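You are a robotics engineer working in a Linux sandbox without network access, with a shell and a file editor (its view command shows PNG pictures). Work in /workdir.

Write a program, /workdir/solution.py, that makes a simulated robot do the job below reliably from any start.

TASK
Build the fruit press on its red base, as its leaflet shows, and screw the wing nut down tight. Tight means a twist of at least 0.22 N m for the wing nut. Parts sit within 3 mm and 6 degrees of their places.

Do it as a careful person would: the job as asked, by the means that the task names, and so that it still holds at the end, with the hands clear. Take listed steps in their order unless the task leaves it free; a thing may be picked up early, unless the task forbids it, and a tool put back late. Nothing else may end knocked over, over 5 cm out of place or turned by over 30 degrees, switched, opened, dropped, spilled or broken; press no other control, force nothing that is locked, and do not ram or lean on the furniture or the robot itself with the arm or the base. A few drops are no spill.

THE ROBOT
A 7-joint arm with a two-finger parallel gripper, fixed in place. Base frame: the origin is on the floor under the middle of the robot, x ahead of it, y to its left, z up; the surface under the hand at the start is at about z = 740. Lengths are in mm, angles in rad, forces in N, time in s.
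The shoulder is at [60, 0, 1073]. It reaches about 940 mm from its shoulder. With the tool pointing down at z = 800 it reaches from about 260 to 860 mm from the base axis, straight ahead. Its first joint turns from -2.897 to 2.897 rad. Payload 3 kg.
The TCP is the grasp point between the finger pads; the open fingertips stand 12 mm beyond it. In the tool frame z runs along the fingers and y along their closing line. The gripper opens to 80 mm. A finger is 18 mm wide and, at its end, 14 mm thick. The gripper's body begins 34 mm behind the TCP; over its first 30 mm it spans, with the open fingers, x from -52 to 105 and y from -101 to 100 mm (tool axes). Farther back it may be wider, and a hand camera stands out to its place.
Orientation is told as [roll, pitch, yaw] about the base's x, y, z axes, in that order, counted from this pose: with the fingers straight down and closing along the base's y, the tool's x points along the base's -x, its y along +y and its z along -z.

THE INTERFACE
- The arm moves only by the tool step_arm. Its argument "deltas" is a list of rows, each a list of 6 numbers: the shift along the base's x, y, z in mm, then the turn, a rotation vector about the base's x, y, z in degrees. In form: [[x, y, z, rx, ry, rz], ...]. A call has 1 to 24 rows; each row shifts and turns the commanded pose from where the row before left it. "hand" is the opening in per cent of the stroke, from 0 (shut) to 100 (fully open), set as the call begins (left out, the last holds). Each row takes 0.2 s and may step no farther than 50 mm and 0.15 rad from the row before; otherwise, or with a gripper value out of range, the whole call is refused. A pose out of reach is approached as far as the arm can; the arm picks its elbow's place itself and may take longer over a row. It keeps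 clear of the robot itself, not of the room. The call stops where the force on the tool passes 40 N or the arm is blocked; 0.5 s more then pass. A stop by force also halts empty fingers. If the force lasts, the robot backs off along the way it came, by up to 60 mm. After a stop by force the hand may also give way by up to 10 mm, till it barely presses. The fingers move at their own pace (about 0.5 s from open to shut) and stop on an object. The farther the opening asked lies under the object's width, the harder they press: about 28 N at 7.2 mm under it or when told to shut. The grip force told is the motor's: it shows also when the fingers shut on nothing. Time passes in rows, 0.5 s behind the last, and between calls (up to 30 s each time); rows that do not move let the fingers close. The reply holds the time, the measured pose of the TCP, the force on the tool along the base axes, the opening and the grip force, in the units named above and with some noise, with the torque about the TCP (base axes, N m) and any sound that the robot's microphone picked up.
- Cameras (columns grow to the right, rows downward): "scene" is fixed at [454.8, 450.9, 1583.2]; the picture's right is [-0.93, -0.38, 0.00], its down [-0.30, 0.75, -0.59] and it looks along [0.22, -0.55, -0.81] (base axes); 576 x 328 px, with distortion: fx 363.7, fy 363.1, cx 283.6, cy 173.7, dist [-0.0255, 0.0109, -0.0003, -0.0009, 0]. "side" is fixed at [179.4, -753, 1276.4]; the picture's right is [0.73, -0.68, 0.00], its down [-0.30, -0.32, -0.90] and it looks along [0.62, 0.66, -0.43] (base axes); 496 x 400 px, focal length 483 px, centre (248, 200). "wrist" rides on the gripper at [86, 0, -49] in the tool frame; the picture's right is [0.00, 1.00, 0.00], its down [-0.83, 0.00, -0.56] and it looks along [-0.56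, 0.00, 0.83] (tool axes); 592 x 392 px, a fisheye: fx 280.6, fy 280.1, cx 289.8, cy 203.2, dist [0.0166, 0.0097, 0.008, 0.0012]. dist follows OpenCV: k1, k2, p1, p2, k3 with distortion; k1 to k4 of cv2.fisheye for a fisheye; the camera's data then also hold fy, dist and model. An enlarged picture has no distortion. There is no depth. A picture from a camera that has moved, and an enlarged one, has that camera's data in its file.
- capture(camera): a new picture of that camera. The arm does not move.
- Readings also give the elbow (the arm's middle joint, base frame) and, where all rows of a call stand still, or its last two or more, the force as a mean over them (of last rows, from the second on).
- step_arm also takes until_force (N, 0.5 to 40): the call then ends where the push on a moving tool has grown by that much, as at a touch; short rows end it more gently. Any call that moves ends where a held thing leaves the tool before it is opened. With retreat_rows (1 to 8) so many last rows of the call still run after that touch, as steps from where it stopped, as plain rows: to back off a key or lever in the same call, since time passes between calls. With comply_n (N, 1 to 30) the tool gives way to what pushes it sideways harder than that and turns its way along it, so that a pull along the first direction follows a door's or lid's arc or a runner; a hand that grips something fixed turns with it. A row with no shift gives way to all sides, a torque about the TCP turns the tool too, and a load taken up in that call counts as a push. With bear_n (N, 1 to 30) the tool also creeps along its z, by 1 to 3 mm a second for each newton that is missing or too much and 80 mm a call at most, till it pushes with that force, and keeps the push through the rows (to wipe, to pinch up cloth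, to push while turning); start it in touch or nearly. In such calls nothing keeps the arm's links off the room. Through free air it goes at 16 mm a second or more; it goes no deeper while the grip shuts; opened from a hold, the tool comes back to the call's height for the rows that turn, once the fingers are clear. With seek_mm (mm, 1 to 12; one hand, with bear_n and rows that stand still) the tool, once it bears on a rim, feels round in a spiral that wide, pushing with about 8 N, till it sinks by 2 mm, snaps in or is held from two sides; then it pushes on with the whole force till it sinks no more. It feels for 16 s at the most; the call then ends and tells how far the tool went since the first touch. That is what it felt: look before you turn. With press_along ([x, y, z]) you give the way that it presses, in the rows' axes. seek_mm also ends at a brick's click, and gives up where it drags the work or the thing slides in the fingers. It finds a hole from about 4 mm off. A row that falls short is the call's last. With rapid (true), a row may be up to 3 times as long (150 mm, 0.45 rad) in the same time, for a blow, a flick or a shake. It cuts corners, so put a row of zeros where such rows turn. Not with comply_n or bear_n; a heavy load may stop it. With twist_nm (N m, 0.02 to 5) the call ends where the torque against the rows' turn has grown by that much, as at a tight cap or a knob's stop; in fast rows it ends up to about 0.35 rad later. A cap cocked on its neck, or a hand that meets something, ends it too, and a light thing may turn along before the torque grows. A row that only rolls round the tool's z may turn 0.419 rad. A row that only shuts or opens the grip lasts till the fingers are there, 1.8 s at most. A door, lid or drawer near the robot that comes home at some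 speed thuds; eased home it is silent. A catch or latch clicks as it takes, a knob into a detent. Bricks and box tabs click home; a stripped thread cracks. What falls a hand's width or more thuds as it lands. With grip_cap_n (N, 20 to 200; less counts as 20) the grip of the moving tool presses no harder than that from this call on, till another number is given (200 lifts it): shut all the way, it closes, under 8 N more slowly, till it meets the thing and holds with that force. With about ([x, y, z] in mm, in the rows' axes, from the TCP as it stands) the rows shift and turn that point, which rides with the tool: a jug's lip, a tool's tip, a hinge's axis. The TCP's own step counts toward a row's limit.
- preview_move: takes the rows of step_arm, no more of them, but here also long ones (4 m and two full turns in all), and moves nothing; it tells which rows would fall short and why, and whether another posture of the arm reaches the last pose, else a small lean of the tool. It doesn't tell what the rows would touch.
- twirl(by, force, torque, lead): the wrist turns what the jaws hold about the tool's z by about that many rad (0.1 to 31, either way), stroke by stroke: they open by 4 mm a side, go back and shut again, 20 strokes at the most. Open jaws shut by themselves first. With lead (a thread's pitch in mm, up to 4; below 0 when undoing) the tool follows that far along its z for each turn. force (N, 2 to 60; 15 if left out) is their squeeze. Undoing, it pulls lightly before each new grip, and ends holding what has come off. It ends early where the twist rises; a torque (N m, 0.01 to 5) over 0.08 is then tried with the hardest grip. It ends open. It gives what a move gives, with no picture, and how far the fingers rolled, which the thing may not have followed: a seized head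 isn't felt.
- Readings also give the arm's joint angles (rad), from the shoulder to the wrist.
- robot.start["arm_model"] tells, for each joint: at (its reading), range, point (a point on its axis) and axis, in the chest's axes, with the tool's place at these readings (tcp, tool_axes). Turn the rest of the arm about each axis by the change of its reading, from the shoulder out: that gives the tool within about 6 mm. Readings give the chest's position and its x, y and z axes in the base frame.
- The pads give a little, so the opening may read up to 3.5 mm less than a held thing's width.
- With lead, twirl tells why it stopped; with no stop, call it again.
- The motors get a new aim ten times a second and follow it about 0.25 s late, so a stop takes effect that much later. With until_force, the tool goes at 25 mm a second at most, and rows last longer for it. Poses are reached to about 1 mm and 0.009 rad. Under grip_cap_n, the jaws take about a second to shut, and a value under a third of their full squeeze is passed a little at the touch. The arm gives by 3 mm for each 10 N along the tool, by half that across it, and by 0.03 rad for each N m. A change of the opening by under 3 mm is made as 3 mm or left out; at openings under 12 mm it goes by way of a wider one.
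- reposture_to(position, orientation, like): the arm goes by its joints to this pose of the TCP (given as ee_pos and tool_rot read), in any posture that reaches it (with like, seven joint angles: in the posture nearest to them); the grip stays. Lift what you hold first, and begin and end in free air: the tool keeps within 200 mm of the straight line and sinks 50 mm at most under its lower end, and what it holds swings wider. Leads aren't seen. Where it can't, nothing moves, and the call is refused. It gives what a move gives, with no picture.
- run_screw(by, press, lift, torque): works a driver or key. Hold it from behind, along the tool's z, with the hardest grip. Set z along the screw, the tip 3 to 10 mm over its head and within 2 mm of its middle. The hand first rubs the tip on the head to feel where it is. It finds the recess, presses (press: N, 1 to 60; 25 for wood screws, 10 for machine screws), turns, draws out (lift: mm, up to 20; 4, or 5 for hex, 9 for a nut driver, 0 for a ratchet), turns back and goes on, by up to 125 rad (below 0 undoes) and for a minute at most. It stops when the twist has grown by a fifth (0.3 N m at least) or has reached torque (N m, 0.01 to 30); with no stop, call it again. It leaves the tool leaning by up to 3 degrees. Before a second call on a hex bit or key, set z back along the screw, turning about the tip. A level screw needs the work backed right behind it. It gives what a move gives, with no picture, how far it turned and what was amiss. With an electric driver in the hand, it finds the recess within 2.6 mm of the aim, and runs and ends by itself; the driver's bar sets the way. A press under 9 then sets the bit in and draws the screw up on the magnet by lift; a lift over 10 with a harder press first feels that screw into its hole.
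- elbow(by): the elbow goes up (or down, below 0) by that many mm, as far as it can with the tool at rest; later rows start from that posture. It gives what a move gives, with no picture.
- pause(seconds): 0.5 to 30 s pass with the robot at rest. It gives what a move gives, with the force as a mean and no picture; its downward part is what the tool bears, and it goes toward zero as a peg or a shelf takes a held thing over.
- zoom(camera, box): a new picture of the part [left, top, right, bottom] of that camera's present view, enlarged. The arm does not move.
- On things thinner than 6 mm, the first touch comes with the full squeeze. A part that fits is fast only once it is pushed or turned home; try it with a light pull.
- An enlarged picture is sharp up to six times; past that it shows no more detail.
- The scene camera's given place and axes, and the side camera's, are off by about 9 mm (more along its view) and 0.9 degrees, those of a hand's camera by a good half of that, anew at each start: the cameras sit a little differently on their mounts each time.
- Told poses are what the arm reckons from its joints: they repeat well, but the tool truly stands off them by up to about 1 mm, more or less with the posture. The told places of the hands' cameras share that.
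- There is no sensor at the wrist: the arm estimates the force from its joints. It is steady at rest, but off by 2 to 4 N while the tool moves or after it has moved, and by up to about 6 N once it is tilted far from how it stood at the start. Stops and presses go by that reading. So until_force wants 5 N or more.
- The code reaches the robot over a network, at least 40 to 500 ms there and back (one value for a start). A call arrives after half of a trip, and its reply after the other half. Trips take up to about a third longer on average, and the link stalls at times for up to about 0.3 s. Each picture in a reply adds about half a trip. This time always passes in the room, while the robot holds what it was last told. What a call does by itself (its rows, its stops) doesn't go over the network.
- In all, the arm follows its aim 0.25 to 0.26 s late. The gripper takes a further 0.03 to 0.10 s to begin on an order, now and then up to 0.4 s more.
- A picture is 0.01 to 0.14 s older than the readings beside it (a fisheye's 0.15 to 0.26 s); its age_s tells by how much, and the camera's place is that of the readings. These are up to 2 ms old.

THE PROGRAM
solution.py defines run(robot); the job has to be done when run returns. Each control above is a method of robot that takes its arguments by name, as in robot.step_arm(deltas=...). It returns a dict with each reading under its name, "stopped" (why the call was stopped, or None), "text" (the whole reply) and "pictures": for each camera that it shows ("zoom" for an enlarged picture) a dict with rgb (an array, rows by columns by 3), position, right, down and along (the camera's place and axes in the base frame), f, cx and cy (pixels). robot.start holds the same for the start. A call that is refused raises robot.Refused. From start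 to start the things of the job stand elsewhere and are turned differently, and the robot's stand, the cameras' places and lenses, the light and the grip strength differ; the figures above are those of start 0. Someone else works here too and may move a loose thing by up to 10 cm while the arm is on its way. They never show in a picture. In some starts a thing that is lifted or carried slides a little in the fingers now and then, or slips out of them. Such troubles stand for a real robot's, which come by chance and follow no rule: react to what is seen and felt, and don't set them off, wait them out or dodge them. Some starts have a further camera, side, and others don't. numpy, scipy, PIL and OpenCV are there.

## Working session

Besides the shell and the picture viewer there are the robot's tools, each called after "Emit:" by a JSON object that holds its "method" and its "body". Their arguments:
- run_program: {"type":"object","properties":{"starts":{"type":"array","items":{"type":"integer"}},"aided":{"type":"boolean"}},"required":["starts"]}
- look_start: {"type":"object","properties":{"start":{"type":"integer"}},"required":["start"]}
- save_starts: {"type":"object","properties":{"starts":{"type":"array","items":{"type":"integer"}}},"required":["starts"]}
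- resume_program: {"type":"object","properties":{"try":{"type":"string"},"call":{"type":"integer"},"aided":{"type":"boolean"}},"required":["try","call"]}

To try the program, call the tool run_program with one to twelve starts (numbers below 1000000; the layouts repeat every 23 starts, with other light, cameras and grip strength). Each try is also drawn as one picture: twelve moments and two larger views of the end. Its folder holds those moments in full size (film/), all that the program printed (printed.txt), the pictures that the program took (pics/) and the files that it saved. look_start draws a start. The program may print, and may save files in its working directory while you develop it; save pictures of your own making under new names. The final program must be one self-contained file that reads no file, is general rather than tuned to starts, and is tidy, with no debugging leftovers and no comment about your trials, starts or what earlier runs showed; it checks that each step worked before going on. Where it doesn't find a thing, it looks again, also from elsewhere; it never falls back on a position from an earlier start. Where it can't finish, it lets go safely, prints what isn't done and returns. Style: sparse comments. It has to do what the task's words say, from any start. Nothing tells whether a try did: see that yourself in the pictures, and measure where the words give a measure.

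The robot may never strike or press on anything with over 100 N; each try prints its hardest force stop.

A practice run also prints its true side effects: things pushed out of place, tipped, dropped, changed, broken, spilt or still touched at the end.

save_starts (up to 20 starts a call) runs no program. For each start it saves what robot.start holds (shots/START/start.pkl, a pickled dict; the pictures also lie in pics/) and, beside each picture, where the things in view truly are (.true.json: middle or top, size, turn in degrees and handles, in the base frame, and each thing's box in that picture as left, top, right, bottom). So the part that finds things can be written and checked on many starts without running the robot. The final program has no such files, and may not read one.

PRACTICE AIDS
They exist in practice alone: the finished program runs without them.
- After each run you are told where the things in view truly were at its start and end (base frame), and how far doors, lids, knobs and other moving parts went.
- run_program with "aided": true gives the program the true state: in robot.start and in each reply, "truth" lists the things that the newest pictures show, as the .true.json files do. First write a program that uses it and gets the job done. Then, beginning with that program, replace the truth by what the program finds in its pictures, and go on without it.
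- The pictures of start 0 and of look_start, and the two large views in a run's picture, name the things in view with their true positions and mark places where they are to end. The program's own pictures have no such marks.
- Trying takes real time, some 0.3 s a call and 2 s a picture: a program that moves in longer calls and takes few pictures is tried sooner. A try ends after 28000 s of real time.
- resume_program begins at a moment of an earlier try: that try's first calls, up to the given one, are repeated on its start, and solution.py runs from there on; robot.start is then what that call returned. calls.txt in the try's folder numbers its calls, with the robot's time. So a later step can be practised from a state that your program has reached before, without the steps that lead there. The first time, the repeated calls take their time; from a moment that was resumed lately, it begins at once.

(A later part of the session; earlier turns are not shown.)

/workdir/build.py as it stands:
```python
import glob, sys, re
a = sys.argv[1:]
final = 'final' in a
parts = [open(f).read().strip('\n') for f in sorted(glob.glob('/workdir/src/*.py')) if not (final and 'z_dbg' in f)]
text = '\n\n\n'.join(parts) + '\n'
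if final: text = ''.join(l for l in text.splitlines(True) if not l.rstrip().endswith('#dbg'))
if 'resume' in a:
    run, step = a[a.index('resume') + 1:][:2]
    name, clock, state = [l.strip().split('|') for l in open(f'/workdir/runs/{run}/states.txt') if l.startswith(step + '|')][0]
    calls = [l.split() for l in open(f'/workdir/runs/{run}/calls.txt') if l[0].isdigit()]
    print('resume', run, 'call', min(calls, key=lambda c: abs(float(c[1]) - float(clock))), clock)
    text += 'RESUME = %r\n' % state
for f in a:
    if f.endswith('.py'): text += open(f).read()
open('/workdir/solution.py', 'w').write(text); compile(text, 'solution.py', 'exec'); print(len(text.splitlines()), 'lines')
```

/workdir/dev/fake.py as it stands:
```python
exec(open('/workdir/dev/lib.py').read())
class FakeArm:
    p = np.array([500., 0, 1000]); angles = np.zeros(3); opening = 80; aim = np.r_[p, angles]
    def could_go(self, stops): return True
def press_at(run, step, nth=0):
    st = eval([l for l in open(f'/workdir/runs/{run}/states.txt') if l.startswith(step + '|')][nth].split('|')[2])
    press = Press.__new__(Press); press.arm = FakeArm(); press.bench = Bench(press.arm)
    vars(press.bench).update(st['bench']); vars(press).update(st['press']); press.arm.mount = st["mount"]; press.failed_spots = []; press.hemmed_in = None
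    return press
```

```bash
cd /workdir; sed -n 300,570p src/f_job.py; cat src/z_dbg.py
```

```text
    def drags(self, part, posts):
        """The ways to slide the part into the open, the best first: the TCP's start, the hand's angles and the shift."""
        bench, points, steps = self.bench, part.edges[::2, :3], np.linspace(0, 1, 8)

        def gain(shift):
            gap = [np.maximum(*gaps(points + shift * step, posts)).min() for step in steps]
            snag = min(gap[0], 2) - min(*gap, 2)
            return bench.openness(points + shift, posts) - bench.openness(points, posts) - 2 * snag - np.linalg.norm(shift) / 25

        shifts = [heading(part.yaw + angle) * length for angle in np.arange(24) * np.pi / 12 for length in (25, 50, 80, 120)]
        shifts = sorted((shift for shift in shifts if gain(shift) > 2), key=gain, reverse=True)
        touches = self.touches(part, posts) if shifts and (part.kind is not STAVE or part.tilt > 1) else []
        for shift, (p, angles) in product(shifts, touches):
            if all(reachable(p + shift * step, angles, 8) and bench.room(p + shift * step, angles, 0, posts) > 1.5 for step in steps[::-1]):
                yield p, angles, shift

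    def drag_clear(self, part):
        """Slides a hemmed-in part away under the shut fingers; tells whether there was a way."""
        arm, bench = self.arm, self.bench
        for p, angles, shift in islice(self.drags(part, bench.posts(skip=[part])), 30):
            if arm.could_go(bench.way(p, angles) + [(p, angles), (p + shift, angles)]):
                dbg('drag', part.kind.name, part.middle, p, np.round(angles, 2), shift)  #dbg
                bench.travel(p + UP * 30, angles, 0, until_force=10)
                self.lose(part)
                arm.go(p - UP * 6, pace=3, until_force=6)
                if arm.p[2] > p[2] + 15:
                    raise Missed('the hand touched something on its way down')
                arm.shift(shift, pace=4, bear_n=8, press_along=[0, 0, -1])
                self.lost = part.kind, part.middle + shift
                return True
        return False

    def fetch(self, part, hold, p, angles, opening, room):
        arm, bench, kind = self.arm, self.bench, part.kind
        self.failed_grips.append(np.r_[p, angles])
        bench.travel(p + UP * 30, angles, opening, **(dict(until_force=10) if room < 8 else {}))
        view = arm.view(part.middle, max(kind.radius, kind.height / 2) + 12)
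        moved = part.shift_in(view)
        bench.loose.remove(part)
        self.lost = kind, part.p
        if moved is None:
            self.failed_grips.pop()
            raise Missed('it is not where it was seen')
        part.p, p = part.p + moved, p + moved
        if bench.room(p, angles, opening, bench.posts()) < .5:
            raise Missed('it lies too close to something for this grip')
        arm.go(level(p, arm.aim[2] - 6))
        if not arm.go(p, pace=5, until_force=7):
            raise Missed('the hand touched something on its way down')
        arm.grip(0)
        spins = [replace(hold, spin=spin) for spin in (hold.spin, 0., np.pi / 2)]
        self.hold = min(spins, key=lambda hold: abs(hold.width - .5 - arm.opening))
        if not self.holds():
            self.hold = None
            arm.grip(opening)
            raise Missed('the fingers did not shut on it')
        slip = (p - arm.p) @ turn(angles[0], angles[1] - hold.pitch)
        self.hold.offset, self.lost = hold.offset + slip * [1, 0, 1], None
        self.failed_grips.pop()
        self.lift(part)

    def lift(self, part):
        """Lifts the gripped part, drawing it out from under the base's rim or spout first."""
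        self.arm.shift(UP * 3)
        low = part.edges[part.edges[:, 2] < self.bench.table + 27, :2]
        for *middle, radius, _ in self.bench.base_posts[:3] * bool(len(low)):
            nearest = min(low - middle, key=np.linalg.norm)
            way = nearest * ((radius + 2) / np.linalg.norm(nearest) - 1)
            if way @ nearest > 0:
                dbg('drawn out', way)  #dbg
                self.arm.shift(np.r_[way, 0], pace=5)
                low += way
        self.arm.shift(UP * 40, pace=14)

    # ------------------------------------------------------------ rings, which go over the spindle

    def fit_ring(self, kind):
        bench = self.bench
        parts = sorted(bench.at_hand(kind), key=lambda part: apart(part.p, bench.base.p))
        if not self.take(parts):
            self.lose(parts[0])
            raise Missed('there is no way to grip it')
        if self.hold and self.hold.kind is kind and fits_at_once(self.hold):
            seat = bench.seats(kind)[0]
            heights = (POCKET_FLOOR + STAVE.height, 60, -4) if kind is HOOP else (TIP, 14, 10)
            self.insert(seat, self.spindle_yaw(), *heights)
            if kind is NUT:
                bench.placed.append(seat)
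            else:
                self.check(seat)

    def spindle_yaw(self):
        bench, hold = self.bench, self.hold
        for swing in sorted(np.arange(-6, 11) * .3, key=abs):
            yaw = azimuth(bench.base.p) + swing
            high, low = (hold.tcp(bench.on_base(height), yaw) for height in (TIP + 45, 110))
            if (all(reachable(high, (yaw, hold.pitch + more, 0)) for more in (-.05, .05))
                    and bench.room(low, (yaw, hold.pitch, 0), 0, np.zeros((0, 4))) > 10):
                return yaw
        raise Missed('the spindle is out of reach with this grip')

    # ------------------------------------------------------------ staves

    def plan_stave(self):
        """The next upright stave and its pocket, with the hand's angles at both. Every other pocket is filled first."""
        bench, options = self.bench, []
        fallen = np.array([post for part in bench.loose if part.tilt for post in part.posts()]).reshape(-1, 4)
        free = [pocket for pocket in bench.seats(STAVE) if np.maximum(*gaps(pocket.edges[:, :3], fallen)).min(initial=9) > 1]
        filled = [part for part in bench.placed if part.kind is STAVE]
        lone = [pocket for pocket in free if all(apart(pocket.p, stave.p) > 35 for stave in filled)
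                and all(np.cos(5 * (pocket.yaw - stave.yaw)) > 0 for stave in filled[:1])]
        depth = 14 if lone else 9
        upright = [stave for stave in bench.at_hand(STAVE) if not stave.tilt]
        for stave in upright:
            mates = [other for other in upright if (np.abs(np.abs((other.p - stave.p) @ stave.axes) - [0, 38, 0]) < 4).all()]
            if len(mates) > 1:
                continue
            posts = bench.posts(skip=[stave] + mates)
            for yaw, pitch in product(yaws_like(stave.yaw, np.pi, stave.p), PITCHES[:7]):
                p, angles = stave.p + UP * (STAVE.height + 12 * np.cos(pitch) - depth), (yaw, pitch, 0.)
                if not (reachable(p, angles) and reachable(level(p, bench.table + CLEAR), angles)):
                    continue
                room, hold = bench.room(p, angles, 26, posts), Hold(STAVE, stave.p - p, pitch)
                failures = sum(apart(p, old) < 10 and abs(yaw - old[3]) < .4 for old in self.failed_grips)
                for pocket in (lone or free) * bool(room > 2):
                    for turned in yaws_like(pocket.yaw, np.pi, pocket.p):
                        if reachable(hold.tcp(pocket.p + UP * 60, turned), (turned, pitch, 0)):
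                            inward = np.cos(turned - pocket.yaw) > 0
                            cost = (10 * abs(pitch) + 3 * inward + 40 * max(pitch * (-1 if inward else 1), 0) - min(room, 6)
                                    + strain(p, yaw) + strain(pocket.p, turned) / 2 + apart(p, bench.base.p) / 15
                                    + 20 * failures - 10 * (not mates))
                            options.append((cost, stave, mates, angles, hold, pocket, turned))
        for _, stave, mates, angles, hold, pocket, turned in sorted(options, key=lambda option: option[0])[:40]:
            poses = (hold.tcp(stave.p, angles[0]), angles), (hold.tcp(pocket.p, turned), (turned, hold.pitch, 0.))
            if all(self.arm.could_go(bench.way(*pose, hold) + [pose]) for pose in poses):
                dbg('stave', stave.p, np.round(angles, 2), 'pocket', round(pocket.yaw, 2), round(turned, 2))  #dbg
                return stave, mates, angles, hold, pocket, turned

    def fit_stave(self):
        """Fits a stave; one that has fallen over, or can't be taken by its top, is first stood on the table."""
        bench, plan = self.bench, self.plan_stave()
        awkward = [stave for stave in bench.at_hand(STAVE) if stave.tilt or stave is self.hemmed_in or not plan]
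        if self.take(awkward, insist=not plan or any(apart(stave.middle, bench.base.p) < 150 for stave in awkward)):
            return
        if not plan:
            self.lose(awkward[0])
            raise Missed('there is no way to grip it')
        stave, mates, angles, hold, pocket, yaw = plan
        self.take_stave(stave, mates, angles, hold)
        self.insert(pocket, yaw, RIM, 70, 2.5)
        self.check(pocket)

    def take_stave(self, stave, mates, angles, hold):
        """Takes a stave by its narrow sides; the gap to the next one in the rack is only 2 mm wider than a finger."""
        arm, bench, yaw = self.arm, self.bench, angles[0]
        depth = STAVE.height + hold.offset[2] + dip(hold.pitch)
        self.failed_grips.append(np.r_[stave.p, angles])
        bench.travel(hold.tcp(stave.p + UP * 38, yaw), angles, opening=26)
        view = arm.view(stave.p + UP * 72, 32)
        x, share = max((fit([view], lambda x, _: placed(STAVE_TOP, level(x, stave.p[2]), turn(x[2])),
                            [*(stave.p + turn(yaw) @ [0, aside, 0])[:2], yaw], [2, 2, .03]) for aside in (0, -1.5, 1.5)),
                       key=lambda result: result[1])
        dbg('last look', (level(x, stave.p[2]) - stave.p) @ turn(yaw), round(share, 2))  #dbg
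        if share < .5:
            if not bench.follow_rack():
                self.lose(stave)
            raise Missed('it is not where it was seen')
        stave.p = level(x, stave.p[2])
        away = -np.sign((mates[0].p - stave.p) @ turn(yaw)[:, 1]) if mates else 0
        asides = [(0, away * (arm.opening / 2 - 11.85) + more) for more in (0, .8, -.8, 1.6, -1.6)]
        if not arm.feel_in(hold.tcp(stave.p + UP * (depth + 4), yaw), depth + 4, depth + 1, asides):
            raise Missed('the fingers do not go down beside it')
        arm.grip(0)
        self.hold = replace(hold, offset=(stave.p - arm.p) @ turn(yaw) * [1, 0, 1])
        if not self.holds():
            self.hold = None
            arm.grip(26)
            self.lose(stave)
            raise Missed('the fingers did not shut on it')
        bench.loose.remove(stave)
        self.failed_grips.pop()
        arm.shift(UP * 24, pace=8)

    def lose(self, part):
        self.bench.loose.remove(part)
        self.lost = part.kind, part.p

    # ------------------------------------------------------------ the wing nut

    def see_nut(self, height):
        """The nut's foot height over the table and its wings' direction, or None."""
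        arm, bench = self.arm, self.bench
        view = arm.view(bench.on_base(height + 16), 40)

        def model(x, _):
            foot = bench.on_base(x[0])
            return np.vstack([placed(circle(11.6, 22), foot), facing(placed(WINGS, foot, turn(x[1])), view.eye, np.logical_xor)])

        guesses = list(product(height + np.arange(-4, 4.1, .8), np.arange(0, np.pi, .04)))
        scores = view.agreement(np.array([model(x, view) for x in guesses]))
        x, share = fit([view], model, guesses[scores.argmax()], [3, .1], (1.5, 1, 1))
        dbg('nut', x[0], (x[1] - arm.angles[0] + 1.57) % np.pi - 1.57, round(scores.max(), 2), round(share, 2))  #dbg
        return x if scores.max() > .4 and share > .2 else None

    def stroke(self, height, wings):
        """Grips the nut's hub and turns as far as the wrist goes; tells whether the nut came tight."""
        arm, bench = self.arm, self.bench
        grip = bench.on_base(height + 16) + self.nut_aside
        last = azimuth(grip) + YAW_RANGE[1] - .25
        yaw = last - (last - wings) % np.pi
        sweep = yaw - azimuth(grip) - YAW_RANGE[0] - .35
        arm.go(level(grip, arm.p[2]), (yaw, 0, 0))
        arm.go(grip, pace=12, until_force=10)

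        def wind(by, **options):
            arm.shift(-UP * LEAD * by, angles=arm.aim[3:] - [by, 0, 0], twist=.25, **options)

        try:
            arm.grip(0)
            if not -3.5 < arm.opening - NUT.width < 2:
                raise Missed('the fingers did not shut on the hub')
            across = heading(yaw + np.pi / 2)
            self.nut_aside = np.clip(self.nut_aside + across * ((arm.p - grip) @ across), -2, 2)
            loose = min(sweep, (height - NUT.seats[0] - 1) / LEAD)
            if loose > 0:
                wind(loose, **(dict(bear_n=5) if height > THREAD_START else dict(twist_nm=.6)))
            for _ in range(int((sweep - yaw + arm.angles[0]) / .1)):
                wind(.1)
                if arm.reply['wrist_torque'][2] > TIGHT:
                    arm.shift(0, rows=3)
                    dbg('  rest', arm.reply['wrist_torque'])  #dbg
                    if arm.reply['wrist_torque'][2] > TIGHT:
                        return True
            return False
        finally:
            arm.grip(72)

    def tighten(self):
        arm, bench = self.arm, self.bench
        height, tight = self.nut_height, False
        bench.travel(bench.on_base(CLEAR + 5), (arm.angles[0], 0, 0), opening=72)
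        for _ in range(24):
            arm.go(bench.on_base(height + 50))
            seen = self.see_nut(height)
            if seen is None:
                self.lost, self.nut_height = (NUT, bench.placed.pop().p), THREAD_START + 1
                raise Missed('the nut does not show on the spindle')
            height = self.nut_height = seen[0]
            if tight:
                if height > NUT.seats[0] + 3:
                    raise GiveUp('the wing nut binds above the collar')
                self.tight = True
                return
            tight = self.stroke(*seen)
        raise GiveUp('the wing nut does not come tight')


def run(robot):
    press = Press(robot)
    try:
        press.build()
        print('The press is built and its wing nut is tight.')
    except Exception as why:
        dbg(__import__('traceback').format_exc())  #dbg
        print(f'Stopped: {why}. Not done: ' + ', '.join(press.to_do()))
    press.withdraw()
import pickle as _pickle, os as _os
np.set_printoptions(precision=2, suppress=True, linewidth=220)
_LOG = []
_KNOWN = ('clock','ee_pos','tool_rot','contact_force','wrist_torque','opening','finger_force','joint angles','elbow','chest position','chest axes',"joints allow a turn about the tool's z of",'mean force','truth','stops so far')
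def note(arm, rows, options):
    r = arm.reply
    extra = [l[:90] for l in r['text'].split('\n') if l.split(':')[0] not in _KNOWN]
    with open('moves.txt', 'a') as f:
        print('%.1f' % r['clock'], len(rows), np.sum(rows, 0).round(1), options, '->', arm.p, arm.angles, 'F', r['contact_force'], r['wrist_torque'], 'op', r['opening'], 'elb', r['elbow'], 'J', np.round(r['joint angles'], 2), extra or '', file=f)
    if any('heard' in l or 'limit' in l or 'short' in l or 'blocked' in l for l in extra): dbg('  ! %.1f' % r['clock'], arm.p, extra)
def keep(arm, reply, target, radius):
    pic = {k: v for k, v in reply['pictures']['zoom'].items() if k != 'rgb'}
    _LOG.append(dict(pic=pic, tcp=arm.p, angles=arm.angles, opening=arm.opening, mount=arm.mount, target=target, radius=radius, truth=reply.get('truth'), clock=arm.reply['clock']))
    _pickle.dump(_LOG, open('views.pkl', 'wb'))
def dbg(*a):
    with open('log.txt', 'a') as f: print('[%d %.0f]' % (len(_LOG) - 1, _LOG[-1]['clock'] if _LOG else 0), *a, file=f)

def _src(v):
    if isinstance(v, Kind): return next(k for k, o in globals().items() if o is v and k.isupper())
    if isinstance(v, (Part, Hold)): return '%s(%s)' % (type(v).__name__, ', '.join('%s=%s' % (k, _src(o)) for k, o in vars(v).items()))
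    if isinstance(v, np.ndarray): return 'np.array(%r)' % v.tolist()
    if isinstance(v, dict): return '{%s}' % ', '.join('%s: %s' % (_src(k), _src(o)) for k, o in v.items())
    if isinstance(v, list): return '[%s]' % ', '.join(map(_src, v))
    if isinstance(v, tuple): return '(%s)' % ''.join(_src(o) + ', ' for o in v)
    if isinstance(v, np.generic): return repr(v.item())
    return repr(v)
def save_state(press):
    press.arm.shift(0)
    state = dict(bench={k: v for k, v in vars(press.bench).items() if k != 'arm'}, mount=press.arm.mount,
                 press={k: v for k, v in vars(press).items() if k not in ('arm', 'bench')})
    with open('states.txt', 'a') as f: print(press.to_do()[0], press.arm.reply['clock'], _src(state), sep='|', file=f)
RESUME = None
def load_state(press):
    if RESUME:
        state = eval(RESUME)
        vars(press.bench).update(state['bench']); vars(press).update(state['press']); press.arm.mount = state['mount']
    if 'experiment' in globals(): experiment(press)
```

```bash
cd /workdir; ls runs | tail -30; for s in 12 13; do echo == $s; cut -d'|' -f1,2 runs/039_start$s/states.txt | tr '\n' ';'; echo; done; cat dev/t_solve.py | head -60
```

```text
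034_start17
034_start22
035_start18
035_start19
035_start2
035_start20
035_start21
036_start19
037_start19
037_start42
038_start23
038_start24
038_start25
038_start26
038_start27
038_start28
038_start29
038_start30
038_start31
038_start32
038_start33
038_start34
039_start12
039_start13
039_start14
039_start16
039_start17
039_start18
040_start12
041_start12
== 12
finding the parts|1.0;strainer|89.8;strainer|108.5;stave 1|112.9;stave 2|150.7;stave 2|169.1;stave 2|221.4;stave 2|243.0;stave 2|247.3;stave 2|306.0;stave 2|328.9;stave 2|354.0;stave 3|384.1;stave 3|408.7;stave 3|453.7;stave 3|470.7;stave 3|486.8;stave 3|496.6;stave 3|511.8;stave 3|521.9;stave 3|543.6;stave 4|574.7;stave 5|630.7;stave 5|645.2;stave 5|705.2;stave 6|737.9;stave 7|768.0;stave 8|801.1;stave 9|837.6;stave 9|859.5;stave 9|907.8;stave 9|924.9;stave 9|951.4;stave 10|989.3;
== 13
finding the parts|0.9;strainer|82.6;strainer|104.0;stave 1|107.9;stave 1|118.5;stave 1|168.4;stave 2|210.6;stave 2|232.6;stave 2|287.8;stave 2|315.9;stave 2|330.0;stave 2|343.0;stave 2|361.6;stave 3|394.8;stave 3|410.6;stave 3|459.0;stave 3|476.6;stave 3|481.5;stave 3|535.1;stave 3|561.1;stave 3|573.4;stave 3|617.5;stave 4|651.0;stave 4|675.8;stave 4|728.2;stave 5|770.4;stave 5|795.9;stave 5|844.4;stave 6|898.5;stave 7|952.1;stave 7|996.0;stave 7|1057.3;stave 7|1094.1;stave 7|1143.1;stave 7|1173.7;stave 7|1191.1;stave 7|1211.7;stave 8|1265.6;
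exec(open('/workdir/dev/fake.py').read())
def solve(press, part, say=print):
    b = press.bench; acts = ''
    for k in range(12):
        if press.plan_grip(part): return acts + 'G'
        t = time.time(); d = next(press.drags(part, b.posts(skip=[part])), None)
        if d:
            say('   drag', b.local(d[0]), np.round(d[1], 2), d[2], round(time.time() - t, 1))
            part.p = part.p + d[2]; acts += 'd'
            if part.kind is STAVE and part.middle[2] > b.table + 12 and np.maximum(*gaps(part.edges[:, :3], b.posts(skip=[part]))).min() > 3:
                m = part.middle; part.tilt, part.spin = np.pi / 2, 0.; part.p = part.p + level(m, b.table + 5) - part.middle
            continue
        way = press.in_the_way(part); others = [o for o in way if press.plan_grip(o)]
        say('   in the way', [(o.kind.name, b.local(o.p).round()) for o in way], len(others))
        if not others: return acts + 'X'
        (b.placed if others[0] in b.placed else b.loose).remove(others[0]); acts += 'r'
    return acts + 'X'
```

```bash
cd /workdir; python3 build.py resume 039_start12 'stave 10'
```

```text
resume 039_start12 call ['776', '989.3', 's', 'step_arm'] 989.3
1666 lines
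```

Emit:
{"method": "resume_program", "body": {"try": "039_start12", "call": 776}}

```text
start 12: the program ran to its end; ended at 2154 s after 3146 calls; force stops 0; side effects: none; picture: runs/042_start12/film.png
truly, at the start (base frame, mm): oak stave middle [724.0, 168.0, 788.0], turned -168.0 degrees; oak stave middle [731.0, 131.0, 788.0], turned -168.0 degrees; oak stave middle [739.0, 93.0, 788.0], turned -168.0 degrees; oak stave middle [746.0, 56.0, 788.0], turned -168.0 degrees; oak stave middle [754.0, 19.0, 788.0], turned -168.0 degrees; oak stave middle [769.0, 177.0, 788.0], turned -168.0 degrees; oak stave middle [776.0, 140.0, 788.0], turned -168.0 degrees; oak stave middle [784.0, 102.0, 788.0], turned -168.0 degrees; oak stave middle [792.0, 65.0, 788.0], turned -168.0 degrees; oak stave middle [799.0, 28.0, 788.0], turned -168.0 degrees; strainer plate middle [444.0, -74.0, 748.0], turned 47.0 degrees; pressing plate middle [592.0, -238.0, 753.0], turned 121.0 degrees; pressing block middle [706.0, -290.0, 752.0], turned 5.0 degrees; pressing block middle [414.0, -309.0, 752.0], turned -170.0 degrees; thrust collar middle [689.0, -174.0, 744.0], turned 148.0 degrees; top hoop middle [558.0, 331.0, 746.0], turned -26.0 degrees
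truly, at the end (base frame, mm): oak stave middle [623.0, 27.0, 812.0], turned 144.0 degrees; oak stave middle [697.0, 27.0, 812.0], turned -144.0 degrees; oak stave middle [646.0, -44.0, 812.0], turned 73.0 degrees; oak stave middle [646.0, 44.0, 812.0], turned -72.0 degrees; oak stave middle [614.0, 0.0, 812.0], turned 0.0 degrees; oak stave middle [706.0, 0.0, 812.0], turned -179.0 degrees; oak stave middle [674.0, -44.0, 812.0], turned 108.0 degrees; oak stave middle [623.0, -27.0, 812.0], turned -144.0 degrees; oak stave middle [674.0, 44.0, 812.0], turned 72.0 degrees; oak stave middle [697.0, -27.0, 812.0], turned -36.0 degrees; strainer plate middle [660.0, 0.0, 778.0], turned 54.0 degrees; pressing plate middle [660.0, 1.0, 799.0], turned 150.0 degrees; pressing block middle [660.0, 0.0, 824.0], turned 35.0 degrees; pressing block middle [660.0, 0.0, 848.0], turned -125.0 degrees; thrust collar middle [660.0, 0.0, 864.0], turned 178.0 degrees; top hoop middle [660.0, 0.0, 853.0], turned -55.0 degrees
stave 8: the hand did not get where it was sent; trying again
stave 8: there is no way to grip it; trying again
The press is built and its wing nut is tight.
```

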